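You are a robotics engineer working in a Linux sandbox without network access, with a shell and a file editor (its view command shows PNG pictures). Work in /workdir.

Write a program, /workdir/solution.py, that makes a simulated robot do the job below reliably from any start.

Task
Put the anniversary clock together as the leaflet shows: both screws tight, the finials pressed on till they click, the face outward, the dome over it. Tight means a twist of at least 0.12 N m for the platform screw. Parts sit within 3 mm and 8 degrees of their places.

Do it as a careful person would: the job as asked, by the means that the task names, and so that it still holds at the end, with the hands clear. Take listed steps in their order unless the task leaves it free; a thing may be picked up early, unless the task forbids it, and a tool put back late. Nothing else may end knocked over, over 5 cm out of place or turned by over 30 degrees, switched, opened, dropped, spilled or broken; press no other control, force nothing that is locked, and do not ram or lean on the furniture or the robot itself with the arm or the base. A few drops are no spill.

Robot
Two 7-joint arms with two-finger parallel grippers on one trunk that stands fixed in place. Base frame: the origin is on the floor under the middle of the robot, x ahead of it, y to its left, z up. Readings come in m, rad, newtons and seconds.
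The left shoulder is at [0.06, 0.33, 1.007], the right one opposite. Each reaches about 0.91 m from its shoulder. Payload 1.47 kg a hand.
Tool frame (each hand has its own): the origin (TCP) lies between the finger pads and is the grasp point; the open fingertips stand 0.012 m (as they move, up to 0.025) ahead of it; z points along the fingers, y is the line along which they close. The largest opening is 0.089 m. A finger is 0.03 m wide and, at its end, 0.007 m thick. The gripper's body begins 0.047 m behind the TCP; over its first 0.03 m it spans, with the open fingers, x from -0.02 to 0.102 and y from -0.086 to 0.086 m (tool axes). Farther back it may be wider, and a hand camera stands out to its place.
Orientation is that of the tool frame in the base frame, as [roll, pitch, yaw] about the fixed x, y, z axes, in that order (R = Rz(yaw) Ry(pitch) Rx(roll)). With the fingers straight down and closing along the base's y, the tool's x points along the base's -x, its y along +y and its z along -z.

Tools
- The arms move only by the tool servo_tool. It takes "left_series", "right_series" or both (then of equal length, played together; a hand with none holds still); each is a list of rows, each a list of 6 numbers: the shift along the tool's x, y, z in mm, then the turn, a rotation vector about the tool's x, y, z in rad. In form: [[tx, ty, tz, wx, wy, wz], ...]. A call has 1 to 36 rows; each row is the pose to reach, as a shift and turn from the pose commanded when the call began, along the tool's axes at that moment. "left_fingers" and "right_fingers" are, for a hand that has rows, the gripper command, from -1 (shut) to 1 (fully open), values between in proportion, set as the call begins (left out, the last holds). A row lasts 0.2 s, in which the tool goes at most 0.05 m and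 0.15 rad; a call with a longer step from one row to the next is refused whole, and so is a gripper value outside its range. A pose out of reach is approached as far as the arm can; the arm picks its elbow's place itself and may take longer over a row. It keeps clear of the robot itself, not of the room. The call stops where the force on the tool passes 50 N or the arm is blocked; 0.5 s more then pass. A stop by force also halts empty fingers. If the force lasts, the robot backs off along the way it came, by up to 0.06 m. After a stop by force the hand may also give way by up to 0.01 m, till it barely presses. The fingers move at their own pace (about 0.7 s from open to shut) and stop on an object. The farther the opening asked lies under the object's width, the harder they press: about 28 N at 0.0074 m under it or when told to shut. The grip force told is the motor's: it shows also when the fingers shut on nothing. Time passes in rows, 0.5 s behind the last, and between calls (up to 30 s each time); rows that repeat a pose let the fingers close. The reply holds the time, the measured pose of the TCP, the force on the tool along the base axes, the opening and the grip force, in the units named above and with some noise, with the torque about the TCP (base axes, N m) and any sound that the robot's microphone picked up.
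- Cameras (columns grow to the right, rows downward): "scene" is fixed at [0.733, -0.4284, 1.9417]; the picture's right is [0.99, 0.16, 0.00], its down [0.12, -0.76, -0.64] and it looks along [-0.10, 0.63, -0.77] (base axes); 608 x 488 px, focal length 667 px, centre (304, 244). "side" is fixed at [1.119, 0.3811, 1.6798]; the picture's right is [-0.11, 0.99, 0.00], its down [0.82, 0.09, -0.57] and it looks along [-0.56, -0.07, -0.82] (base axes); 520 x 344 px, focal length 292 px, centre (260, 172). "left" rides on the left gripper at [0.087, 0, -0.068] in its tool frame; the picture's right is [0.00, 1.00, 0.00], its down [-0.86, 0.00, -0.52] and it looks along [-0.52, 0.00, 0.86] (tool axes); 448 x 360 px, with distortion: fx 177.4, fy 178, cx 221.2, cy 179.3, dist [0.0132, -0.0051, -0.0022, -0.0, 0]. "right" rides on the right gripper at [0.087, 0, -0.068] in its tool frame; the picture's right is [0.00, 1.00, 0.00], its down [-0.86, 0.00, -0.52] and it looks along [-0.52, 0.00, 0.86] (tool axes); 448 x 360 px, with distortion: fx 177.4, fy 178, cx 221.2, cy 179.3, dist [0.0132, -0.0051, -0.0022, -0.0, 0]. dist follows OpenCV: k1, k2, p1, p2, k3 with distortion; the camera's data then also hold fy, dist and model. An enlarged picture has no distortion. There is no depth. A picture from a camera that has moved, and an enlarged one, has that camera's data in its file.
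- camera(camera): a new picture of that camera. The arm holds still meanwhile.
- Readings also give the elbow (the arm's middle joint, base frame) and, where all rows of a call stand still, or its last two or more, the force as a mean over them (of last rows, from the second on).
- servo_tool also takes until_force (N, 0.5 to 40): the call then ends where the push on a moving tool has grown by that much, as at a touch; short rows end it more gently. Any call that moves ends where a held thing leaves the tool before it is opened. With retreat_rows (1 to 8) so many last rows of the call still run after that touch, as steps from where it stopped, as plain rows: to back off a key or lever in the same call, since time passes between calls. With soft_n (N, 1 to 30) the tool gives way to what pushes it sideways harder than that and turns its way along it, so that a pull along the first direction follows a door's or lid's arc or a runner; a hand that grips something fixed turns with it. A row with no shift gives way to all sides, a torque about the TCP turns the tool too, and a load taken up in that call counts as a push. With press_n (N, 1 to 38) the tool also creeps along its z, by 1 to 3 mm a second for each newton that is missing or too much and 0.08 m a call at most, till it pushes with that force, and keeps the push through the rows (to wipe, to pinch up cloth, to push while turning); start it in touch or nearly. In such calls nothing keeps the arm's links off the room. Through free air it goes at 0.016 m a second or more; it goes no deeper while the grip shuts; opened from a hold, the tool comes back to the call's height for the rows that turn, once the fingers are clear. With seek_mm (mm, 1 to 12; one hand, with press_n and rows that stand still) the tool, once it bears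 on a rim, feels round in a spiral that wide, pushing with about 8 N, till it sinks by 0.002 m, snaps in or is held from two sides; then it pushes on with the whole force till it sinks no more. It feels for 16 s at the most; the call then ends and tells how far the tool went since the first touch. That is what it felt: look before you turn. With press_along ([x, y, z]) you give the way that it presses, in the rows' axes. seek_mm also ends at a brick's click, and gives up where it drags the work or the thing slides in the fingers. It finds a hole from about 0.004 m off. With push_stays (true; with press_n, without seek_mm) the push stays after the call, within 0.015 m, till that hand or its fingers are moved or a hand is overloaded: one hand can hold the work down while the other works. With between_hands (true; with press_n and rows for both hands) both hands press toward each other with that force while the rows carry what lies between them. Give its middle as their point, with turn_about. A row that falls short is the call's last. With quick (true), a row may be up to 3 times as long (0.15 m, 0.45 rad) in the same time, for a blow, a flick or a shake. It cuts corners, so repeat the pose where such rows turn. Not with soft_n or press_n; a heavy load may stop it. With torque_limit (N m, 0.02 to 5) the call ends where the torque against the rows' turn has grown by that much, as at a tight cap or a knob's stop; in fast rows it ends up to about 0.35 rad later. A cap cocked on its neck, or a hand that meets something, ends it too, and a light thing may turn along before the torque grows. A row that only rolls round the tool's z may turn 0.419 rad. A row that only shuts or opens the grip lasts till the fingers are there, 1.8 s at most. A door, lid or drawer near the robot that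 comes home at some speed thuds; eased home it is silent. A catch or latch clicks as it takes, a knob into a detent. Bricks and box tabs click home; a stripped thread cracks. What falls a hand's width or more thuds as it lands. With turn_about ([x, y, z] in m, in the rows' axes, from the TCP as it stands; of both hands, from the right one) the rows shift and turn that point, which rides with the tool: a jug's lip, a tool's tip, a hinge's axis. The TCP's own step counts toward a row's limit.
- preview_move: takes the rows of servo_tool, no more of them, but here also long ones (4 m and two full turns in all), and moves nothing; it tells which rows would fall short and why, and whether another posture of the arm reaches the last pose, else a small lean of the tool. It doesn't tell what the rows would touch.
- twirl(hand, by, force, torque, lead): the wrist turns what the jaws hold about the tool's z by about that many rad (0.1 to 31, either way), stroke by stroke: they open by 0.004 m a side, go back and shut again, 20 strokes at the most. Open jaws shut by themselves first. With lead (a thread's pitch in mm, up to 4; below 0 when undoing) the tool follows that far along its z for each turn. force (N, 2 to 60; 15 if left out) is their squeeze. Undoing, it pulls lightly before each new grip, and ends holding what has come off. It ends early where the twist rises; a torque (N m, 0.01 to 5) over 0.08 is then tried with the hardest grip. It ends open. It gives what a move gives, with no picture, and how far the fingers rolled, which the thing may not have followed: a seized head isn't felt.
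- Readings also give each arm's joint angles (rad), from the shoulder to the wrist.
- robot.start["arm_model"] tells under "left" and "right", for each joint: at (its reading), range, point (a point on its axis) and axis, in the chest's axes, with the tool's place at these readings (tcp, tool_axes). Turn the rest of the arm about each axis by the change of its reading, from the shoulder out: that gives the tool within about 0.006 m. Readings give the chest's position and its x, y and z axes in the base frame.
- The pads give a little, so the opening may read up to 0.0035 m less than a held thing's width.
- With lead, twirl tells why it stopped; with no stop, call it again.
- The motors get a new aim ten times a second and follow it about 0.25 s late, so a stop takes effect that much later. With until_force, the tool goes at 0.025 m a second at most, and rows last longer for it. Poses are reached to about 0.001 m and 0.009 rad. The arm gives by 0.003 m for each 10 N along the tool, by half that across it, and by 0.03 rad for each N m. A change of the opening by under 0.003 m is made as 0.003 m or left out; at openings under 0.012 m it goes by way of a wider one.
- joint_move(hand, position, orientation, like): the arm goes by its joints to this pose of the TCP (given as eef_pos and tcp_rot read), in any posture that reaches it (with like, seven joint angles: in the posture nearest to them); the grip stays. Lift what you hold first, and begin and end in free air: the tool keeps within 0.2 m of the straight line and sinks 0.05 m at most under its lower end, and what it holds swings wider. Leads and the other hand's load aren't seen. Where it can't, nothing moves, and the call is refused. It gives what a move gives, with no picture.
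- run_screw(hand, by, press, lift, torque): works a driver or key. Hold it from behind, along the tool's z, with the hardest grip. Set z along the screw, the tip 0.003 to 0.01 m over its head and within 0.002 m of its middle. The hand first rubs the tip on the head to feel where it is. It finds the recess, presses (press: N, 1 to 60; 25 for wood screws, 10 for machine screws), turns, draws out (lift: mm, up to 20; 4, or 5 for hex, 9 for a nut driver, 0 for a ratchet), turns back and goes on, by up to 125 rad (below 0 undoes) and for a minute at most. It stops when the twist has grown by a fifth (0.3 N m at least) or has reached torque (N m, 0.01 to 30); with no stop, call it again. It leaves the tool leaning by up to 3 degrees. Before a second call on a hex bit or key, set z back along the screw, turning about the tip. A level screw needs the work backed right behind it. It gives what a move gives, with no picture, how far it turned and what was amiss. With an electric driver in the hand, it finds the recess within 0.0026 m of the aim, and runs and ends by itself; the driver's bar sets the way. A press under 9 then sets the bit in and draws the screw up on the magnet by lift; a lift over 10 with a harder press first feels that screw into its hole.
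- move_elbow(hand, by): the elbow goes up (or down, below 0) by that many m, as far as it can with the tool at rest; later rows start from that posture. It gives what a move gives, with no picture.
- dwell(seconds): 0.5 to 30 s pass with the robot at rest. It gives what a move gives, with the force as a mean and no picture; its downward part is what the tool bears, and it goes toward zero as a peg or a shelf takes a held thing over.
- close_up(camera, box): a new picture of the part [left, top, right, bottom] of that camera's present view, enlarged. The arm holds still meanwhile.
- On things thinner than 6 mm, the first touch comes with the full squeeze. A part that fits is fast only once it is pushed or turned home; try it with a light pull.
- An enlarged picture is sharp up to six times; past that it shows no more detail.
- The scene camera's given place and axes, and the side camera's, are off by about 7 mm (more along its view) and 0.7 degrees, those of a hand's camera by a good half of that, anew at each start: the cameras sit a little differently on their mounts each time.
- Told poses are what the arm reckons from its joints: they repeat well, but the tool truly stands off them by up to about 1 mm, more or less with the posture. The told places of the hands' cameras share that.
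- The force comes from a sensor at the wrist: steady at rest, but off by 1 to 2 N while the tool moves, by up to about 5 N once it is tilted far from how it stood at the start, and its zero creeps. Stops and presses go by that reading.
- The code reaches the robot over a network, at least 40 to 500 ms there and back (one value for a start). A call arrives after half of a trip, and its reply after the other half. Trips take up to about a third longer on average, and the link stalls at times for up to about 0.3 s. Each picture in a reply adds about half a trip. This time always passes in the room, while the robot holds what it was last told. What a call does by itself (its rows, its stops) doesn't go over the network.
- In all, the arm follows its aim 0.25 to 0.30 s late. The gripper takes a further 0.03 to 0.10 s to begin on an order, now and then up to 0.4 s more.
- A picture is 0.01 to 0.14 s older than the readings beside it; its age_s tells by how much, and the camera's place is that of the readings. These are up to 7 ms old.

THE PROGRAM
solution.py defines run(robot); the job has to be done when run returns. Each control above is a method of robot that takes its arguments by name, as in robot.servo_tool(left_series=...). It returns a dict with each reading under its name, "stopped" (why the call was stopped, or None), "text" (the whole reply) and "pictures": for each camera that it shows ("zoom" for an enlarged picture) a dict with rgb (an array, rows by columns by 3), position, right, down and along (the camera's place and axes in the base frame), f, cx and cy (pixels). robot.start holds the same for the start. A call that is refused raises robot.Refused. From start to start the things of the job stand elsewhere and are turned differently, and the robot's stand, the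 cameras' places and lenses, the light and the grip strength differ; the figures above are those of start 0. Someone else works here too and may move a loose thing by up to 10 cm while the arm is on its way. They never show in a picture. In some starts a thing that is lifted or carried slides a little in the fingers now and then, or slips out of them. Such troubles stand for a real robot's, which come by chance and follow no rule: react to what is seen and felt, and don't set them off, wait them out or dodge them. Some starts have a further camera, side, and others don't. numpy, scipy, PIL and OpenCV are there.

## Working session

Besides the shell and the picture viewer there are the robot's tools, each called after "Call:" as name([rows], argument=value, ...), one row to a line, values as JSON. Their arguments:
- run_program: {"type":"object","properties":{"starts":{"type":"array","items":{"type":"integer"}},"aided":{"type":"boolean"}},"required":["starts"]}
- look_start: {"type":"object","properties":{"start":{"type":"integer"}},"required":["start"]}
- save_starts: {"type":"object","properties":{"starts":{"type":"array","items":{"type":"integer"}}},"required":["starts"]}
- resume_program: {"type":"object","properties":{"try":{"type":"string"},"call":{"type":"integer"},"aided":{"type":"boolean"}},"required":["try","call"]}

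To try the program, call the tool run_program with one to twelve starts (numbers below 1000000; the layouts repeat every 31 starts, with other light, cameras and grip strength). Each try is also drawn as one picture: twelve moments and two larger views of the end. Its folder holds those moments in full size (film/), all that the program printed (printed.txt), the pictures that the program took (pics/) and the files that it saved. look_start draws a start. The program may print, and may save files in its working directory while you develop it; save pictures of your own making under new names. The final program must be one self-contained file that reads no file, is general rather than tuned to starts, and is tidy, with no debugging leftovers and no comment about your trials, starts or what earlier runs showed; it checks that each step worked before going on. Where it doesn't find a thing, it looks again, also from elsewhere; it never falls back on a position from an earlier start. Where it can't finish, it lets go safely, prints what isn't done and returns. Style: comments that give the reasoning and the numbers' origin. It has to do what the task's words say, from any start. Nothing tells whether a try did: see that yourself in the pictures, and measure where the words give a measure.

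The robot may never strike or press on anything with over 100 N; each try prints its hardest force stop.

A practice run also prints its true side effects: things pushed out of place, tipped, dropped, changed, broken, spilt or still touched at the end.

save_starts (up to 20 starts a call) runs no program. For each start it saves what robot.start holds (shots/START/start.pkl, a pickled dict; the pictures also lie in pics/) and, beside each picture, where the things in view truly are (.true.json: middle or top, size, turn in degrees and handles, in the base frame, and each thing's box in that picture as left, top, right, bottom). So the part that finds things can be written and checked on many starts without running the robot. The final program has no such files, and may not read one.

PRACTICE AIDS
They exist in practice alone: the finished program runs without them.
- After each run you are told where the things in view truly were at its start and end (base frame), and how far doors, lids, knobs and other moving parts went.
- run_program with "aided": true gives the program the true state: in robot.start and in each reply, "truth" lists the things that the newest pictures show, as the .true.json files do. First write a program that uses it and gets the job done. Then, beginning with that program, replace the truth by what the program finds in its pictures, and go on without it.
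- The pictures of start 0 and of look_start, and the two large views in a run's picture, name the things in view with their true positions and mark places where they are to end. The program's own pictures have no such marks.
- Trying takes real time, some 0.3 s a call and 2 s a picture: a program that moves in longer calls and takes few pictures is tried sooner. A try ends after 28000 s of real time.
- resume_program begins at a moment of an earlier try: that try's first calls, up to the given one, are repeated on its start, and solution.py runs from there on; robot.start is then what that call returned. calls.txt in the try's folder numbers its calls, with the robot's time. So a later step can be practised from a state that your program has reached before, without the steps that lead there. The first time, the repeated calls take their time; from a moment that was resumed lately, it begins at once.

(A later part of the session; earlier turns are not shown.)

```bash
cd /workdir && cat src/f_world.py src/g_find.py
```

```text
# ---------------------------------------------------------------- kinds of part, and how each can be held

def spins(n):
    return np.array([turn(z=2 * np.pi * k / n) for k in range(n)])


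class Grip:
    """The tool's pose in a part's frame when the pads, this far apart, hold it at this point."""

    def __init__(self, pose, point, width, cost):
        self.pose, self.point, self.width, self.cost = pose, point, width, cost
        self.axial = pose[2, 2] < -0.999


class Hold:
    """A place to pinch (mm): height on the part's axis, azimuths of the closing line, width between the pads.

    depths: how far the fingertips may pass that place, the best first; leans: the angles (degrees)
    that the fingers may make with the part's axis.
    """

    def __init__(self, height, azimuths, width, depths, leans=range(0, 91, 15), cost=0.0, offsets=(0, 6, 10)):
        self.height, self.azimuths, self.width, self.depths = height, azimuths, width, depths
        self.leans, self.cost, self.offsets = leans, cost, offsets

    def grips(self, solid):
        point, width = np.array([0, 0, self.height * MM]), self.width * MM
        boxes = hand_boxes(width)
        for bearing, lean, offset, depth in itertools.product(
                self.azimuths, {s * a for a in self.leans for s in SIDES},
                {s * x for x in self.offsets for s in SIDES}, self.depths):
            pose = (shift(*point) @ turn(z=np.radians(bearing - 90)) @ turn(y=np.pi + np.radians(lean))
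                    @ shift(-offset * MM, 0, depth * MM - fingertip(width)))
            own = apply(inv(pose), solid.cloud)
            own[:, 1] = np.abs(own[:, 1])
            gaps = box_gaps(own, boxes, 1)
            if gaps[:3].min() > -0.4 * MM and gaps[3:].min() > 4 * MM:
                yield Grip(pose, point, width, self.cost + abs(lean) / 90 + (offset / 16) ** 2
                           + 0.25 * self.depths.index(depth))


class Kind:
    """symmetry: the turns that leave the part looking the same.

    rests: the ways it can lie on a flat top, the handiest first: each as the tilt of its axis and
    the azimuth, in its own frame, of the side that is then uppermost (degrees).
    """

    def __init__(self, name, solid, symmetry, rests, holds):
        self.name, self.solid, self.symmetry, self.holds = name, solid, symmetry, holds
        self.round, self.rests = len(symmetry) > 4, [self.resting(*rest) for rest in rests]

    def resting(self, tilt, side=0):
        """The pose in which it lies like that at height zero, with its middle over the origin."""
        T = turn(y=-np.radians(tilt)) @ turn(z=-np.radians(side))
        return shift(*-apply(T, self.solid.middle)[:2], -apply(T, self.solid.points)[:, 2].min()) @ T

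    def nearest_rest(self, pose):
        """Number of the rest that a pose is most like, and the angle between them."""
        ups = (pose @ self.symmetry)[:, 2, :3]
        angles = [np.arccos(min((ups @ rest[2, :3]).max(), 1)) for rest in self.rests]
        return int(np.argmin(angles)), min(angles)

    def grips(self):
        return [grip for hold in self.holds for grip in hold.grips(self.solid)]


def with_ends_swapped(turns, height):
    return np.concatenate([turns, turns @ shift(z=height * MM) @ turn(y=np.pi)])


ROUND = spins(24)
KINDS = {kind.name: kind for kind in [
    Kind("base", BASE, spins(2), [(0,)], []),
    Kind("pendulum", PENDULUM, spins(4), [(0,), (23,), (109,)], [
        Hold(45, (0, 22.5, 45, 67.5), 12.9, (7,), range(0, 76, 15), offsets=(0, 8))]),
    Kind("weight", WEIGHT, with_ends_swapped(spins(48), 15.8), [(0,), (90,)], [
        Hold(7.9, (90,), 16, (5.5, 4), (0, 8, 15, 30, 45, 60, 75, 90), offsets=(0, 9, 11.5))]),
    Kind("pillar", PILLAR, with_ends_swapped(ROUND, PILLAR_HEIGHT), [(0,), (90,)], [
        Hold(PILLAR_HEIGHT - 2, (90,), 15.2, (16,), (0,), offsets=(0,)),
        Hold(38, (90,), 13.8, (5,), (60, 75, 90), 0.3, (0,)),
        Hold(38, (90,), 15.2, (5,), (15, 30, 45), 0.5, (0, 8))]),
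    Kind("platform", PLATFORM, spins(2), [(0,), (90, 90), (146, 90)], [
        Hold(2.1, (90,), 28, (6, 3, 1.3), (0, 10, 20, 30, 45), offsets=(0, 11)),
        Hold(8.8, (0,), 27.6, (4,), (0, 10, 20, 30, 45), 1.0, (0, 11))]),
    Kind("screw", SCREW, ROUND, [(0,), (46,), (180,)], [
        Hold(6.3, (90,), 9, (1.2,), (0,), offsets=(0, 5, 8.5)),
        Hold(4.8, (90,), 12.3, (3,), range(0, 181, 10), 1.5, (0, 11.5))]),
    Kind("movement", MOVEMENT, spins(1), [(0,), (90, 270), (90, 0), (90, 180), (101, 90)], [
        Hold(26, (90, 270), 22, (10, 5), range(0, 91, 15), offsets=(0, 8)),
        Hold(30, (0, 180), 48, (6,), range(0, 91, 15), 0.6, (0, 8))]),
    Kind("finial", FINIAL, ROUND, [(0,), (90,)], [Hold(10, (90,), 11.7, (6.5, 4))]),
    Kind("face", FACE, spins(1), [(90, 270), (90, 90)], [
        Hold(42, (0, 180), 49.6, (7, 4), (0, 15, 30, 45), offsets=(0, 9)),
        Hold(40, (0, 180), 49.6, (1,), (45, 60, 75, 90), 1.0, (0, 11.5))]),
    Kind("screwdriver", SCREWDRIVER, ROUND, [(83,)], [
        Hold(76, (90,), 34.6, (6, 3.5, 1), (45, 55, 65, 75, 83), offsets=(0, 6))]),
    Kind("dome", DOME, ROUND, [(0,)], [Hold(186, (90,), 22, (8, 5), range(0, 61, 15))])]}


class Thing:
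    def __init__(self, solid, pose, kind=None):
        self.solid, self.pose, self.kind = solid, pose, kind
        self.host = None    # what it is fitted on

    @property
    def middle(self):
        return apply(self.pose, self.solid.middle)

    @property
    def placed(self):
        return self.solid, self.pose


def part(name, pose):
    return Thing(KINDS[name].solid, pose, KINDS[name])


# ---------------------------------------------------------------- what stands where, and the room left for a hand

class World:
    def __init__(self, table):
        self.table, self.boards, self.scenery, self.parts = table, [], [], []
        self.unseen = 0.0   # up to this height above the table there may be things not yet found

    @property
    def centre(self):
        """Midway between the boards, with x from the left one to the right one."""
        left, right = (b.pose[:3, 3] for b in self.boards)
        return frame((left + right) / 2, UP, right - left)

    @property
    def things(self):
        return self.boards + self.scenery + self.parts

    def ground(self, points):
        """Height of the table or board under each point."""
        points = np.asarray(points, float)
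        z = np.full(points.shape[:-1], self.table)
        for b in self.boards:
            on = (np.abs(apply(inv(b.pose), points)[..., :2]) < b.solid.high[:2]).all(-1)
            z = np.where(on, self.table + BOARD_THICK, z)
        return z

    def shift_with_load(self, thing, pose):
        """Give a thing a new pose, and take along what is fitted on it."""
        for other in self.parts:
            if other.host is thing:
                self.shift_with_load(other, pose @ inv(thing.pose) @ other.pose)
        thing.pose = pose

    def near(self, point, radius, but=()):
        """(solid, pose) of the things about a point, to be drawn with one that is being fitted."""
        return [t.placed for t in self.things if t not in but and norm(t.middle - point) < radius + t.solid.radius]


class Room:
    """The world's obstacles as points: all of them near the fingers, one in 10 mm for the rest of the hand."""

    def __init__(self, world, but=(), extra=()):
        self.world, self.to_centre = world, inv(world.centre)
        clouds = [apply(T, solid.cloud) for solid, T in [t.placed for t in world.things if t not in but] + list(extra)]
        self.fine = np.vstack(clouds + [np.zeros((1, 3))])
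        self.tree, self.coarse = cKDTree(self.fine), thinned(self.fine, 0.01)

    def gap(self, T, boxes, corners, exact=True):
        """Room between the hand and the things, and between the fingers and the ground.

        Only the fingers may come really close: the rest of the hand is known less well.
        """
        to_tool = inv(T)
        far = apply(to_tool, self.coarse)
        far = far[(np.abs(far) < [0.15, 0.13, 0.33]).all(1)]
        far[:, 1] = np.abs(far[:, 1])
        gaps = box_gaps(far, boxes) - 5 * MM
        if exact and gaps[:3].min() < 8 * MM:
            low, high = boxes[:3, 0].min(0), boxes[:3, 1].max(0)
            close = apply(to_tool, self.fine[self.tree.query_ball_point(
                apply(T, [0, 0, (low[2] + high[2]) / 2]), np.hypot(high[1], 0.039) + 8 * MM)]).reshape(-1, 3)
            close[:, 1] = np.abs(close[:, 1])
            gaps[:3] = np.minimum(box_gaps(close, boxes[:3], 1) - [0, 0, 1.5 * MM], 8 * MM)
        points = apply(T, corners)
        height = points[:, 2] - self.world.ground(points) - np.where(corners[:, 2] < -0.04, 6 * MM, 0)
        # The table fills a recess 1.3 m wide; the forearm joins the wrist sideways, and needs more room.
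        to_wall = 0.61 - np.abs(apply(self.to_centre, points)[:, 0]) - np.where(corners[:, 2] < -0.2, 0.07, 0)
        return min(gaps.min(), to_wall.min()), height.min() - self.world.unseen

    def load_gap(self, solid, T):
        """Room round the bounding box of a thing that is carried."""
        points = apply(inv(T), self.coarse)
        lowest = apply(T, solid.points)
        return min(box_gaps(points, np.array([[solid.low, solid.high]]))[0] - 3 * MM,
                   (lowest[:, 2] - self.world.ground(lowest)).min())

    def free(self, arm, T, opening):
        """Room for the hand, its load and the forearm on the way somewhere."""
        boxes, corners = hand_shape(round(opening, 3))
        gap = min(self.gap(T, boxes, corners, exact=False))
        if arm.held:
            gap = min(gap, self.load_gap(arm.held[0].solid, T @ arm.held[1]))
        wrist = arm.wrist(T)
        forearm = wrist + np.outer([0, 0.25, 0.5], arm.shoulder + 0.25 * UP - wrist)
        return min(gap, lengths(self.coarse[:, None] - forearm).min() - 0.06)


@functools.lru_cache(maxsize=256)
def hand_shape(opening, gap=None):
    boxes = hand_boxes(opening, gap)
    return boxes, hand_corners(boxes)


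def route(arm, room, start, goal, opening):
    """Stations of a short way between two poses that keeps 15 mm from everything, or as much as its ends do."""
    wanted = min(0.015, room.free(arm, start, opening) - 2 * MM, room.free(arm, goal, opening) - 2 * MM)

    def lifted(T, height, back):
        out = T.copy()
        out[:3, 3] += back * unit((arm.shoulder - T[:3, 3]) * [1, 1, 0])
        out[2, 3] = max(out[2, 3], height)
        return out

    tried = {}

    def passable(A, B):
        key = np.round([A, B], 5).tobytes()
        if key not in tried:
            poses = arm.between(A, B, 0.02)
            tried[key] = np.allclose(A, B) or (np.isfinite(arm.strain(np.array(poses), 1)).all()
                                               and all(room.free(arm, T, opening) > wanted for T in poses[::-1]))
        return tried[key]

    @functools.cache
    def leg(end, height, back):
        """Stations from an end up to that height: straight up while the arm reaches, then back toward the shoulder."""
        T = (start, goal)[end]
        top = lifted(T, height, back)
        for share in (1, 0.6, 0.3, 0) if back else (1,):
            knee = lifted(T, T[2, 3] + share * (height - T[2, 3]), 0)
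            if passable(knee, top) and passable(T, knee):
                return [knee, top]
        return None

    backs, low = (0, 0.04, 0.08, 0.14, 0.22), min(start[2, 3], goal[2, 3])
    exits = sorted((rise + 1.2 * back, low + rise, back)
                   for rise in (0, 0.03, 0.06, 0.1, 0.14, 0.18, 0.23, 0.29, 0.36) for back in backs)
    # Failing a straight crossing, the hand turns where there is always room: high over the table's near edge.
    ahead = unit((room.world.centre[:3, 3] - arm.shoulder) * [1, 1, 0])
    hubs = [[arm.posed(arm.shoulder + out * ahead + 0.08 * UP, -UP, arm.twist(T)) for T in (start, goal)]
            for out in (0.42, 0.32)]
    for via in [[]] + hubs:
        for _, height, back in exits:
            up, down = (next(filter(None, (leg(end, height, b) for b in backs if b >= back)), None) for end in (0, 1))
            if up and down and all(passable(*pair) for pair in itertools.pairwise([up[-1], *via, down[-1]])):
                stations = [start] + up + via + down[::-1] + [goal]
                return [B for A, B in itertools.pairwise(stations) if not np.allclose(A, B)] or [goal]
    raise Trouble("no free way for the hand")


# ---------------------------------------------------------------- choosing a grip

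OPEN_BY = 6 * MM    # round a part that is to be picked up
LET_GO_BY = 4 * MM  # from one that is set down


def backed(T, way):
    """The tool's pose that much higher, as nearly as it can go without moving along its closing line."""
    return shift(*(way * unit(UP - T[:3, 1] * T[2, 1]))) @ T


def tightness(gap, ample, least):
    return np.inf if gap < least else 2.0 * max(1 - gap / ample, 0) ** 2


class Stances:
    """The ways for one arm to have a part at one of some poses, with each grip; coming and going straight up."""

    def __init__(self, arm, room, grips, poses, rise, spare, costs=0.0):
        self.arm, self.room, self.grips, self.poses, self.rise, self.spare = arm, room, grips, poses, rise, spare
        self.tools = poses[None] @ np.array([g.pose for g in grips])[:, None]
        lean = np.arccos(np.clip(-self.tools[..., 2, 2], -1, 1))
        roll = np.arcsin(np.minimum(np.abs(self.tools[..., 2, 1]), 1))
        self.rough = (np.maximum(arm.strain(self.tools), arm.strain(shift(z=rise) @ self.tools))
                      + 0.3 * lean + 2 * roll + np.where(roll > 0.5, np.inf, 0) + costs)
        for g, grip in enumerate(grips):
            corners = hand_shape(grip.width + spare, grip.width)[1]
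            lowest = (self.tools[g, :, 2, :3] @ corners.T).min(1) + self.tools[g, :, 2, 3]
            self.rough[g, lowest < room.world.table + 0.4 * MM] = np.inf
        self.bound = self.rough.min(1)

    def cost(self, g, k, limit=np.inf):
        shape = hand_shape(self.grips[g].width + self.spare, self.grips[g].width)
        gap, height = self.room.gap(self.tools[g, k], *shape)
        cost = self.rough[g, k] + tightness(gap, 5 * MM, 0.5 * MM) + tightness(height, 2 * MM, 0.4 * MM) / 2
        for up in np.arange(0.012, self.rise + 0.011, 0.012):
            if cost < limit:
                higher = self.room.gap(backed(self.tools[g, k], up), *shape)[0]
                if higher < gap:
                    cost, gap = cost + tightness(higher, 5 * MM, 0.5 * MM), higher
        return cost

    @functools.cache
    def best(self, g):
        """Cost and number of the best pose for this grip."""
        best = np.inf, None
        for k in np.argsort(self.rough[g])[:100]:
            if self.rough[g, k] >= best[0]:
                break
            best = min(best, (self.cost(g, k, best[0]), k), key=lambda pair: pair[0])
        return best


class Strokes(Stances):
    """Stances all round a screw, 15 degrees apart; a stroke needs so many steps of them in a row, clockwise."""

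    STEPS = 7

    @functools.cache
    def best(self, g):
        costs = [self.cost(g, k) if np.isfinite(rough) else np.inf for k, rough in enumerate(self.rough[g])]
        worst = np.max([np.roll(costs, step) for step in range(self.STEPS + 1)], axis=0)
        return worst.min(), int(worst.argmin())


class Plan:
    def __init__(self, cost=np.inf, arm=None, grip=None, poses=(None,)):
        self.cost, self.arm, self.grip = cost, arm, grip
        self.poses, self.taken, self.put = poses, poses[0], poses[-1]    # the part's pose at each end
        self.staged = False


def best_plan(*ends, limit=np.inf):
    """The cheapest grip that suits these ends of a carry, if one costs less than the limit."""
    plan, grips = Plan(), ends[0].grips
    bounds = np.array([g.cost for g in grips]) + sum(end.bound for end in ends)
    for g in np.argsort(bounds):
        cost, poses = bounds[g], []
        for end in ends:
            if cost < min(plan.cost, limit):
                more, k = end.best(g)
                cost += more - end.bound[g]
                poses.append(None if k is None else end.poses[k])
        if cost < min(plan.cost, limit):
            plan = Plan(cost, ends[0].arm, grips[g], poses)
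    return plan


def cheapest(plans):
    return min(plans, key=lambda plan: plan.cost, default=Plan())


# ---------------------------------------------------------------- finding things on the table

class Chart:
    """A level square as a picture: its columns run along the base's x, its rows along y."""

    def __init__(self, centre, half, step):
        self.step, self.z, self.n = step, centre[2], 2 * int(half / step) + 1
        self.corner = np.array(centre[:2]) - step * (self.n // 2)

    def place(self, pixels):
        pixels = np.asarray(pixels, float)
        return np.concatenate([self.corner + self.step * pixels, np.full((*pixels.shape[:-1], 1), self.z)], -1)

    def places(self):
        return self.place(np.stack(np.meshgrid(np.arange(self.n), np.arange(self.n)), -1))

    def lay(self, view, image):
        """An image of that view, as if all that it shows were painted on the square; zero where it shows nothing."""
        return cv2.remap(image, view.project(self.places).astype(np.float32), None, cv2.INTER_LINEAR)

    def cast(self, view, points):
        """Where points come to lie in such an image."""
        eye = view.pose[:3, 3]
        on_square = eye + (points - eye) * ((self.z - eye[2]) / np.minimum(points[:, 2:] - eye[2], -0.02))
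        return (on_square[:, :2] - self.corner) / self.step


def paint(image, pixels, value):
    ring = cv2.convexHull((np.clip(pixels, -3e4, 3e4) * 16).astype(np.int32))
    cv2.fillConvexPoly(image, ring, value, cv2.LINE_8, 4)


def grown(mask, by):
    size = 2 * int(round(by)) + 1
    return cv2.dilate(mask.astype(np.uint8), cv2.getStructuringElement(cv2.MORPH_ELLIPSE, (size, size))) > 0


def blueness(view):
    """From 0 to 1. Blue exceeds red by 0.14 of their sum on the boards, and by 0.02 at most on table and walls."""
    r, _, b = cv2.split(view.smooth)
    ratio = (b - r) / (b + r + 16)
    return np.clip((ratio - np.percentile(ratio, 70) - 0.03) / 0.05, 0, 1)


def find_boards(views, height):
    """Poses of the left and the right board, to about 10 mm; None unless both show."""
    chart = Chart([0.5, 0, height], 1.0, 5 * MM)
    blue = np.max([chart.lay(view, blueness(view)) for view in views], axis=0)
    small = Chart([0, 0, 0], 0.23, chart.step)
    yaws, scores = np.radians(np.arange(0, 90, 2)), []
    for yaw in yaws:
        out = (np.abs(apply(turn(z=-yaw), small.places))[..., :2].max(-1) - 0.1325).astype(np.float32)
        inside, rim = out < 0, (out > 0) & (out < 0.03)
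        scores.append(cv2.filter2D(blue, -1, np.float32(inside / inside.sum() - rim / rim.sum())))
    score, found = np.max(scores, axis=0), []
    for _ in range(2):
        row, column = np.unravel_index(score.argmax(), score.shape)
        if score[row, column] < 0.35:
            return None
        found.append((chart.place([column, row]), yaws[np.array(scores)[:, row, column].argmax()], score[row, column]))
        score[lengths(chart.places - found[-1][0]) < 0.27] = 0
    left, right = sorted(found, key=lambda board: -azimuth(board[0]))
    return [max((shift(*place) @ turn(z=yaw) @ quarter for quarter in spins(4)), key=lambda T: T[:3, 0] @ (right[0] - left[0]))
            for place, yaw, _ in (left, right)]
```

```bash
cd /workdir && cat src/h_hands.py src/i_job.py
```

```text
# ---------------------------------------------------------------- looking, picking up and putting down

def raised(T, height):
    return shift(z=height) @ T


class Hands:
    def __init__(self, robot):
        self.robot, self.link = robot, Link(robot)
        self.arms = [Arm(self.link, name) for name in HANDS]
        self.lens = {name: robot.start["pictures"][name] for name in HANDS}
        self.world = None

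    # ------------------------------------------------------------ moving

    def room(self, arm, but=()):
        return Room(self.world, [*but, *(arm.held or ())[:1]])

    def move(self, arm, *stations, **options):
        why = arm.go(*stations, **options)
        if why:
            raise Trouble(f"the {arm.name} arm stopped: {why}")

    def park(self, arm):
        """Out of the other arm's way, beside its own shoulder."""
        rest = arm.posed(arm.shoulder + [0.28, 0.04 * np.sign(arm.shoulder[1]), 0.11], -UP, 0)
        if norm(arm.pose[:3, 3] - rest[:3, 3]) > 0.02:
            self.move(arm, *route(arm, self.room(arm), arm.pose, rest, arm.opening))

    def travel(self, arm, goal, *then, opening=None):
        for other in self.arms:
            if other is not arm:
                self.park(other)
        widest = max(arm.opening, opening or 0)
        self.move(arm, *route(arm, self.room(arm), arm.pose, goal, widest), *then, opening=opening)

    # ------------------------------------------------------------ pictures

    def enlarged(self, arm, centre, half):
        """An undistorted picture of a part of the hand camera's field: its centre and half its height in pixels."""
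        size = np.array(self.lens[arm.name]["rgb"].shape[1::-1])
        half = np.clip(half, size[1] / 12, size[1] / 2) * size / size[1]
        centre = np.clip(centre, half, size - half)
        box = [int(round(v)) for v in (*(centre - half), *(centre + half))]
        return self.robot.close_up(camera=arm.name, box=box)["pictures"]["zoom"]

    def view(self, arm, picture):
        view = View(picture, arm.eye)
        view.hidden_by = [(fingers(arm.opening), view.tool)]
        return view

    def snap(self, arm, point, radius):
        lens = self.lens[arm.name]
        x, y, z = apply(inv(arm.pose @ CAMERA_MOUNT @ arm.eye.offset), point)
        scale = lens["f"] / max(z, 0.03)
        centre = np.array([lens["cx"] + x * scale, lens["cy"] + y * scale])
        return self.view(arm, self.enlarged(arm, centre, radius * scale * np.hypot(1, np.hypot(x, y) / z)))

    def panorama(self, arm):
        """The hand camera's whole field three times as sharp, put together from nine enlarged pictures."""
        lens, whole = self.lens[arm.name], None
        height, width = lens["rgb"].shape[:2]
        for place in itertools.product(np.array([1, 3, 5]) / 6, repeat=2):
            tile = self.enlarged(arm, np.multiply(place, (width, height)), height / 6 + 3)
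            whole = whole or dict(tile, rgb=np.zeros((3 * height, 3 * width, 3), np.uint8),
                                  **{key: 3 * lens[key] for key in ("f", "cx", "cy")})
            s = whole["f"] / tile["f"]
            to_whole = np.array([[s, 0, whole["cx"] - s * tile["cx"]], [0, s, whole["cy"] - s * tile["cy"]]])
            cv2.warpAffine(tile["rgb"], to_whole, (3 * width, 3 * height), whole["rgb"], borderMode=cv2.BORDER_TRANSPARENT)
        return self.view(arm, whole)

    def vantage(self, arm, point, radius, earlier=(), distance=None, slant=0.6, bearings=(0, -0.35)):
        """A pose from which the camera sees a place freely, and from another side than the earlier views.

        About 35 degrees off the vertical is best: from straight above, flat brass glares white.
        """
        room, out = self.room(arm), azimuth(point - arm.shoulder)
        tools = np.array([arm.posed(point, np.sin(lean) * level(out + side) - np.cos(lean) * UP, twist)
                          for lean, side in [(0, 0)] + list(itertools.product((0.3, 0.55, 0.8, 1.05), (-1, -0.5, 0, 0.5, 1)))
                          for twist in np.arange(-2.4, 2.5, 0.4)])
        options = []
        for far, bearing in itertools.product((1, 1.25, 1.6, 2.1), bearings):
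            way = far * (distance or max(0.15, 0.09 + 1.3 * radius))
            T = tools.copy()
            T[:, :3, 3] = point - T[:, :3, :3] @ apply(CAMERA_MOUNT, way * np.array([0, np.sin(bearing), np.cos(bearing)]))
            sight = (T @ CAMERA_MOUNT)[:, :3, 3] - point
            sight /= lengths(sight)[:, None]
            cost = (arm.strain(T) + 2 * np.abs(np.arccos(sight[:, 2]) - slant) + 1.5 * (far - 1)
                    + 0.5 * lengths(T[:, :3, 3] - arm.pose[:3, 3]))
            for view in earlier:
                cost += 3 * np.maximum(0.8 - np.arccos(np.clip(sight @ unit(view.pose[:3, 3] - point), -1, 1)), 0)
            options += [(c, pose, s, way) for c, pose, s in zip(cost, T, sight) if np.isfinite(c)]
        best = np.inf, None
        for cost, T, sight, way in sorted(options, key=lambda option: option[0]):
            if cost >= best[0]:
                break
            along = (room.coarse - point) @ sight
            aside = lengths(room.coarse - point - np.outer(along, sight))
            cost += 2 * ((along > radius + 0.008) & (along < way) & (aside < min(radius, 0.02) + 0.006)).any()
            if cost < best[0] and room.free(arm, T, FULL_OPENING if arm.held is None else arm.opening) > 0.015:
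                best = cost, T
        if best[1] is None:
            raise Trouble("no place to look from")
        return best[1]

    def look(self, arm, point, radius, earlier=(), margin=0.012, **wishes):
        self.travel(arm, self.vantage(arm, point, radius, earlier, **wishes), opening=None if arm.held else FULL_OPENING)
        return self.snap(arm, point, radius + margin)

    def refit(self, thing, views, prior=FREE, reach=3 * MM, pose=None):
        """The thing's pose by these views, and how much of its outline they bear out."""
        others = self.world.near(thing.middle, thing.solid.radius + 0.06, [thing] + [a.held[0] for a in self.arms if a.held])
        return fit(thing.solid, thing.pose if pose is None else pose, views, prior, others, reach)

    # ------------------------------------------------------------ picking up

    def pick(self, plan, thing, views):
        arm, grip = plan.arm, plan.grip
        spin = inv(thing.pose) @ plan.taken
        self.travel(arm, backed(plan.taken @ grip.pose, 0.04),
                    backed(plan.taken @ grip.pose, 0.022), opening=grip.width + OPEN_BY + 0.01)
        # A last look, for someone may have moved it meanwhile.
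        view = self.snap(arm, thing.middle, thing.solid.radius + 0.008)
        pose, share = self.refit(thing, views + [view])
        _, there = self.refit(thing, [view], belief([3e-4] * 3 + [0.02] * 3), MM, pose)
        self.note("last look", thing, pose, [view], share, there)
        if there < 0.35:
            raise Trouble(f"the {thing.kind.name} is no longer where it was")
        thing.pose = pose
        goal = pose @ spin @ grip.pose
        self.move(arm, backed(goal, 0.02), backed(goal, 0.012), opening=grip.width + OPEN_BY, step=0.008)
        self.move(arm, goal, step=3 * MM, until_force=6)
        arm.grip(max(grip.width - 0.008, 0))
        self.note("grip", thing.kind.name, grip.width, arm.opening, to_row(inv(goal) @ arm.pose) * 1000)
        if abs(arm.opening - grip.width) > 1.6 * MM:
            raise Trouble(f"the fingers closed to {arm.opening / MM:.1f} mm on the {thing.kind.name}")
        # The pads centre the part and square it up; only its place and lean in their plane stay as they were.
        at_point = inv(grip.pose) @ shift(*grip.point)
        at_point[:3, :3] = np.eye(3)
        error = to_row(inv(at_point) @ inv(arm.pose) @ pose @ spin @ grip.pose @ at_point) * [1, 0, 1, 0, 1, 0]
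        arm.held = thing, at_point @ from_row(error) @ inv(at_point) @ inv(grip.pose)
        self.move(arm, backed(arm.aim, 0.012), backed(arm.aim, 0.04), step=0.012)

    def in_hand(self, arm, grip):
        """Look at the held part, and allow for any slide in the fingers."""
        thing, pose = arm.held
        if abs(arm.opening - grip.width) > 2.5 * MM:
            raise Trouble(f"the {thing.kind.name} has slipped")
        view = self.snap(arm, apply(arm.pose @ pose, thing.solid.middle), thing.solid.radius + 0.005)
        pads = inv(pose) @ shift(*apply(pose, grip.point))
        seen, share = self.refit(thing, [view], belief([6e-4, 2e-4, 15e-4, 0.008, 0.03, 0.008], pads), 2 * MM,
                                 view.tool @ pose)
        self.note("in hand", thing, seen, [view], share, to_row(inv(pads) @ inv(pose) @ inv(view.tool) @ seen @ pads) * 1000)
        arm.held = thing, inv(view.tool) @ seen

    def let_go(self, arm, grip, rise):
        thing, pose = arm.held
        thing.pose = arm.pose @ pose
        arm.grip(grip.width + LET_GO_BY)
        arm.held = None
        self.move(arm, raised(arm.aim, 0.01), raised(arm.aim, rise), step=0.015)

    def set_down(self, plan):
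        arm, solid = plan.arm, plan.arm.held[0].solid

        def tool(height):
            return raised(plan.put @ inv(arm.held[1]), height)

        self.travel(arm, tool(0.03), tool(0.008))
        self.in_hand(arm, plan.grip)
        why = arm.go(tool(-0.002), step=1.5 * MM, until_force=3)
        self.note("set down", bool(why), (arm.pose[:3, 3] - tool(0)[:3, 3]) * 1000)
        self.let_go(arm, plan.grip, 0.04)

    def note(self, *what):
        pass


# ---------------------------------------------------------------- the job

class Seat:
    """Where a part goes on its host (mm), and how far above that place it meets its socket, pin or rod."""

    def __init__(self, name, host, place, entry):
        self.kind, self.host, self.offset, self.entry = KINDS[name], host, shift(*np.array(place) * MM), entry * MM
        self.thing = None


def leaflet_steps():
    platform = PLINTH + PILLAR_HEIGHT
    return [Seat("pendulum", "base", (0, 0, PLINTH), 7),
            *[Seat("weight", "pendulum", (x * ARM_PIN, y * ARM_PIN, ARM_TOP), 13.3)
              for x, y in ((1, 1), (-1, -1), (1, -1), (-1, 1))],
            *[Seat("pillar", "base", (s * ROD, 0, PLINTH), ROD_TOP - PLINTH) for s in SIDES],
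            Seat("platform", "base", (0, 0, platform), ROD_TOP - platform),
            *[Seat("screw", "base", (s * ROD, 0, platform + PLATFORM_THICK - SHANK), SHANK) for s in SIDES],
            Seat("movement", "platform", (0, 0, PLATFORM_THICK), 8.3),
            *[Seat("finial", "movement", (s * 17, 2, CASE_TOP), 6.5) for s in SIDES],
            Seat("face", "movement", (0, -13, 3), 18.3),
            Seat("dome", "base", (0, 0, LEDGE), 152)]


def laid_level(thing):
    """The same pose for a round part, spun so that its y axis is level: pads then close level on it too."""
    T = thing.pose
    if thing.kind.round and abs(T[2, 2]) < 0.9995:
        return frame(T[:3, 3], T[:3, 2], UP)
    return T


class Job(Hands):
    def __init__(self, robot):
        super().__init__(robot)
        self.seats, self.fitted = leaflet_steps(), {}

    def goal(self, seat):
        return self.fitted[seat.host].pose @ seat.offset

    def examine(self, arm, thing):
        views = []
        for _ in range(2):
            views.append(self.look(arm, thing.middle, thing.solid.radius, views))
        pose, share = self.refit(thing, views, reach=4 * MM)
        pose, share = self.refit(thing, views, reach=1.5 * MM, pose=pose)
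        self.note("examine", thing, pose, views, share)
        if share < 0.5:
            raise Trouble(f"the {thing.kind.name} is not where it was")
        thing.pose = pose
        return views

    # ------------------------------------------------------------ planning

    def takes(self, arm, thing, grips):
        return Stances(arm, self.room(arm, [thing]), grips, laid_level(thing) @ thing.kind.symmetry, 0.04, OPEN_BY)

    def puts(self, arm, thing, seat):
        grips = [g for g in seat.kind.grips if seat.kind.name != "screw" or g.axial and g.width < 0.01]
        turns = spins(2) if seat.kind.name == "movement" else seat.kind.symmetry
        return Stances(arm, self.room(arm, [thing]), grips, self.goal(seat) @ turns, seat.entry + 0.025, LET_GO_BY)

    def spots(self, thing, arms):
        """Free, flat places between the boards' outer corners, where these arms work at ease; and their costs."""
        world, radius = self.world, thing.solid.radius
        corners = np.vstack([apply(b.pose, b.solid.pieces[0].points)[:, :2] for b in world.boards])
        x, y = (np.arange(low, high, 0.01) for low, high in zip(corners.min(0), corners.max(0)))
        places = np.array(list(itertools.product(x, y, [0])))
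        rim = ConvexHull(corners).equations
        places = places[(places[:, :2] @ rim[:, :2].T + rim[:, 2]).max(1) < -radius]
        places[:, 2] = world.ground(places)
        points = Room(world, [thing]).fine
        room = cKDTree(points[:, :2]).query(places[:, :2])[0] - radius
        tall = cKDTree(points[points[:, 2] > world.table + 0.05, :2]).query(places[:, :2])[0]
        cost = 10 * np.maximum(0.04 - room, 0) + 8 * np.maximum(0.11 - tall, 0) + np.where(room < 0.006, np.inf, 0)
        for arm in arms:
            cost += 12 * np.maximum(lengths((places - arm.shoulder)[:, :2]) - 0.65, 0)
        cost += 0.5 * lengths(places - thing.middle)
        chosen = []
        for i in np.argsort(cost):
            if len(chosen) < 6 and np.isfinite(cost[i]) and all(norm(places[i] - places[k]) > 0.035 for k in chosen):
                chosen.append(i)
        return places[chosen], cost[chosen]

    def staging_plan(self, arm, thing, fitter):
        """Set the part down in a handier rest, or at least at a handier place."""
        kind = thing.kind
        now, off = kind.nearest_rest(thing.pose)
        rests = [(rest, 2.5 * k) for k, rest in enumerate(kind.rests[:now + 1])]
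        if kind.name == "screw" and now == 2:
            # Too far over to be righted in one go; let go at 65 degrees, it falls onto shank and flange.
            rests.append((kind.resting(65), 3.0))
        places, costs = self.spots(thing, {arm, fitter})
        options = [(shift(*place) @ yaw @ rest, cost + more + 4 * (rest is kind.rests[now] and off < 0.05
                                                                     and norm(place - thing.middle) < 0.07))
                   for place, cost in zip(places, costs) for rest, more in rests for yaw in ROUND]
        if not options:
            return Plan()
        poses, costs = map(np.array, zip(*options))
        plan = best_plan(self.takes(arm, thing, kind.grips),
                         Stances(arm, self.room(arm, [thing]), kind.grips, poses, 0.03, LET_GO_BY, costs))
        plan.staged = True
        return plan

    def plan(self, arms, thing, seat):
        """Straight to its seat if that is nearly as easy as the seat allows; else by way of a second grip."""
        puts = {arm: self.puts(arm, thing, seat) for arm in self.arms}
        ideal = cheapest(best_plan(put) for put in puts.values())
        if ideal.arm is None:
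            raise Trouble(f"no hand can get to the {seat.kind.name}'s place")
        plan = cheapest(best_plan(self.takes(arm, thing, puts[arm].grips), puts[arm]) for arm in arms)
        if plan.cost > ideal.cost + 1.5:
            detour = cheapest(self.staging_plan(arm, thing, ideal.arm) for arm in arms)
            if detour.cost + ideal.cost + 1.0 < plan.cost:
                plan = detour
        self.note("plan", seat.kind.name, ideal.arm.name, ideal.cost, plan.arm and plan.arm.name, plan.cost, plan.staged,
                  plan.grip and to_row(inv(plan.grip.pose)) * 1000)
        if plan.arm is None:
            raise Trouble(f"no hand can take the {seat.kind.name} as it lies")
        return plan

    def bring(self, thing, seat):
        """One carry: to the seat, or to a place for a better grip."""
        arm = self.plan(self.arms, thing, seat).arm
        views = self.examine(arm, thing)
        plan = self.plan([arm], thing, seat)
        self.pick(plan, thing, views)
        if plan.staged:
            self.set_down(plan)
        else:
            self.insert(plan, seat)

    # ------------------------------------------------------------ fitting

    def measure_host(self, arm, seat):
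        """Fit the base, and the part that this seat is on, in the held part's own view."""
        base, host = self.fitted["base"], self.fitted[seat.host]
        load = [(arm.held[0].solid, arm.pose @ arm.held[1])]
        view = self.snap(arm, apply(base.pose, [0, 0, 0.035]), 0.085)
        view.hidden_by += load
        pose, share = self.refit(base, [view], belief([0.002, 0.002, 3e-4, 1e-3, 1e-3, 0.03]))
        self.note("base", base, pose, [view], share, to_row(inv(base.pose) @ pose) * 1000)
        if share < 0.4:
            raise Trouble("the base is not where it was")
        self.world.shift_with_load(base, pose)
        if host is not base:
            view = self.snap(arm, apply(host.pose, host.solid.middle * [1, 1, 0.7]), host.solid.radius * 0.85)
            view.hidden_by += load
            pose, share = self.refit(host, [view], belief([6e-4, 6e-4, 2e-4, 0.003, 0.003, 0.06]), 2.5 * MM)
            self.note("host", host, pose, [view], share, to_row(inv(host.pose) @ pose) * 1000)
            self.world.shift_with_load(host, pose)

    def aim_at(self, arm, seat, solid):
        """Correct the clock's place by a close look at a small feature on this seat."""
        base, feature = self.fitted["base"], Thing(solid, self.goal(seat))
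        view = self.snap(arm, feature.middle, 0.015)
        view.hidden_by += [(arm.held[0].solid, view.tool @ arm.held[1])]
        pose, share = fit(solid, feature.pose, [view], belief([0.002, 0.002, 1e-5, 1e-4, 1e-4, 1e-4]), reach=2 * MM)
        self.note("aim", feature, pose, [view], share, (pose - feature.pose)[:3, 3] * 1000)
        if share < 0.4:
            raise Trouble("the screw's place is not where it was")
        self.world.shift_with_load(base, shift(*(pose - feature.pose)[:3, 3]) @ base.pose)

    def line_up(self, arm, goal):
        """Come straight down to a pose. The joints stick by up to 0.7 mm, but hardly sideways after such a move."""
        for _ in range(4):
            self.move(arm, raised(goal, 0.008), goal, step=0.008)
            off = apply(arm.pose, arm.held[1][:3, 3]) - apply(goal, arm.held[1][:3, 3])
            self.note("line up", off * 1000)
            if norm(off[:2]) < 0.35 * MM:
                break

    def insert(self, plan, seat):
        arm, grip, thing = plan.arm, plan.grip, plan.arm.held[0]
        spin = inv(self.goal(seat)) @ plan.put

        def tool(height):
            return raised(self.goal(seat) @ spin @ inv(arm.held[1]), height)

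        self.travel(arm, tool(seat.entry + 0.025), tool(seat.entry + 0.012))
        self.in_hand(arm, grip)
        self.measure_host(arm, seat)
        if seat.kind.name == "screw":
            self.aim_at(arm, seat, ROD_END)
        self.line_up(arm, tool(seat.entry + 0.003))
        {"screw": self.start_screw, "finial": self.press_finial}.get(seat.kind.name, self.lower)(arm, seat, tool)
        self.let_go(arm, grip, 0.04)
        thing.host, seat.thing = self.fitted[seat.host], thing
        thing.pose = self.goal(seat) @ spin
        self.fitted[thing.kind.name] = thing
        if seat.kind.name == "screw":
            self.run_down(arm, seat)

    def lower(self, arm, seat, tool):
        """Down onto the seat: gently, then firmly enough for a chamfer to guide the part, then feeling round."""
        def short_by():
            return (arm.pose[:3, 3] - tool(0)[:3, 3])[2]

        for force in (4, 10):
            poses = [arm.aim]
            for height, step in ((seat.entry - 0.004, 1.2 * MM), (0.002, 5 * MM), (-0.003 - 0.0003 * force, MM)):
                if height < short_by() - MM:
                    poses += arm.between(poses[-1], tool(height), step)
            why = arm.play(poses[1:], until_force=force)
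            self.note("lowered", bool(why), (arm.pose[:3, 3] - tool(0)[:3, 3]) * 1000, arm.reading("force"))
            if short_by() < 1.3 * MM:
                return
        why = arm.play([arm.aim] * 2, press_n=8, seek_mm=3, press_along=[float(v) for v in -arm.pose[2, :3]])
        self.note("sought", why, (arm.pose[:3, 3] - tool(0)[:3, 3]) * 1000, arm.reading("force"))
        if short_by() > 1.3 * MM:
            raise Trouble(f"the {seat.kind.name} does not go down")



    def press_finial(self, arm, seat, tool):
        for force in (4, 10, 20, 30, 38):
            why = arm.go(tool(-0.004 - 0.0003 * force), step=MM, until_force=force if force == 4 else 10)
            self.note("pressed", bool(why), (arm.pose[:3, 3] - tool(0)[:3, 3]) * 1000, arm.reading("force"), self.link.reply.get("heard"))
            if self.link.reply.get("heard"):
                break

    # ------------------------------------------------------------ the screws

    def start_screw(self, arm, seat, tool):
        """Stand the screw in the mouth of its rod; it goes in by a millimetre or so, and must then be turned."""
        why = arm.go(tool(-0.001), step=0.8 * MM, until_force=3)
        self.note("stood", bool(why), (arm.pose[:3, 3] - tool(0)[:3, 3]) * 1000, arm.reading("force"))

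    def run_down(self, arm, seat):
        """Turn the screw with the fingertips till its flange meets the platform."""
        top = apply(self.goal(seat), [0, 0, SHANK * MM])
        along = self.goal(seat)[:3, 0]
        T = min((frame(top, -UP, s * along) for s in SIDES), key=lambda T: abs(arm.twist(T)))

        def tool(height, opening):
            return raised(T, height + fingertip(opening))

        # The head's straight flank is only 2 mm high, so the tips first feel for the platform beside it.
        self.move(arm, tool(0.02, 0.018), tool(0.012, 0.018), opening=0.018)
        self.move(arm, tool(0.004, 0.018), step=0.004)
        why = arm.go(tool(-0.003, 0.018), step=0.8 * MM, until_force=2)
        floor = (arm.pose[:3, 3] - tool(0, arm.opening)[:3, 3])[2]
        self.note("platform at", bool(why), floor * 1000, arm.opening, arm.reading("force"))
        self.move(arm, tool(floor + 0.01, 0.009), tool(floor + 0.0034, 0.009), step=0.004)
        arm.grip(0)
        self.note("head", arm.opening, (arm.pose[:3, 3] - tool(floor, arm.opening)[:3, 3]) * 1000, arm.reading("force"))
        for _ in range(7):
            why = arm.use("twirl", hand=arm.name, by=2 * np.pi, lead=0.8, force=20, torque=0.05)
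            self.note("twirled", why, arm.opening, (arm.pose[:3, 3] - tool(floor, 0.009)[:3, 3]) * 1000, arm.twist(arm.pose))
            if why:
                break
        arm.grip(0.018)
        self.move(arm, raised(arm.aim, 0.01), raised(arm.aim, 0.04), step=0.015)

    def driver_plan(self, arm, driver, seats):
        grips = [g for g in driver.kind.grips if g.pose[2, 0] > 0]
        room = self.room(arm, [driver])
        return best_plan(self.takes(arm, driver, grips),
                         *[Strokes(arm, room, grips, raised(self.goal(seat), 0.006) @ ROUND, 0.012, 0) for seat in seats])

    def tighten(self, driver):
        seats = [seat for seat in self.seats if seat.kind.name == "screw"]
        arm = cheapest(self.driver_plan(arm, driver, seats) for arm in self.arms).arm
        views = self.examine(arm, driver)
        plan = self.driver_plan(arm, driver, seats)
        self.pick(plan, driver, views)
        for seat, start in zip(seats, plan.poses[1:]):
            self.drive(plan, seat, start)
        plan.put = plan.taken
        self.set_down(plan)

    def load_on_tip(self, arm, readings):
        """Force and torque at the driver's tip in the tool's axes, in which the sensor's bias stays the same."""
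        loads = []
        for k in range(readings):
            if k:
                self.link.call("dwell", seconds=0.5)
            force, torque = (arm.reading(key) @ arm.pose[:3, :3] for key in ("force", "ft_torque"))
            loads.append(np.r_[force, torque - np.cross(arm.held[1][:3, 3], force)])
        self.note("loads", np.array(loads)[:, 3:] @ arm.held[1][:3, 2])
        return np.mean(loads, axis=0)

    def drive(self, plan, seat, start):
        arm = plan.arm
        spin = inv(raised(self.goal(seat), 0.006)) @ start

        def tool(height, turned=0.0):
            return raised(self.goal(seat) @ spin @ turn(z=-turned) @ inv(arm.held[1]), SCREW.high[2] + height)

        def twist(readings):
            return (self.load_on_tip(arm, readings) - zero)[3:] @ arm.held[1][:3, 2]

        self.travel(arm, tool(0.03), tool(0.012))
        self.in_hand(arm, plan.grip)
        self.aim_at(arm, seat, SCREW)
        for stroke in range(4):
            self.line_up(arm, tool(0.003))
            zero = self.load_on_tip(arm, 5)
            arm.go(tool(-0.006), step=MM, until_force=4)
            down, tip = [float(v) for v in -arm.pose[2, :3]], [float(v) for v in arm.held[1][:3, 3]]
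            for k in range(15):
                rows = [[0, 0, 0] + [v * a for v in down] for a in (0.04, 0.08, 0.12)]
                arm.use("servo_tool", **{f"{arm.name}_series": rows}, press_n=9, press_along=down, turn_about=tip,
                        push_stays=True)
                self.note("stroke", k, (apply(arm.pose, tip) - apply(self.goal(seat), [0, 0, SCREW.high[2]])) * 1000)
                tight = twist(1) > 0.2 and twist(4) > 0.25
                if tight:
                    break
            self.move(arm, raised(arm.aim, 0.006), raised(arm.aim, 0.016), step=0.004)
            if tight:
                return
        raise Trouble("the screw does not get tight")
```

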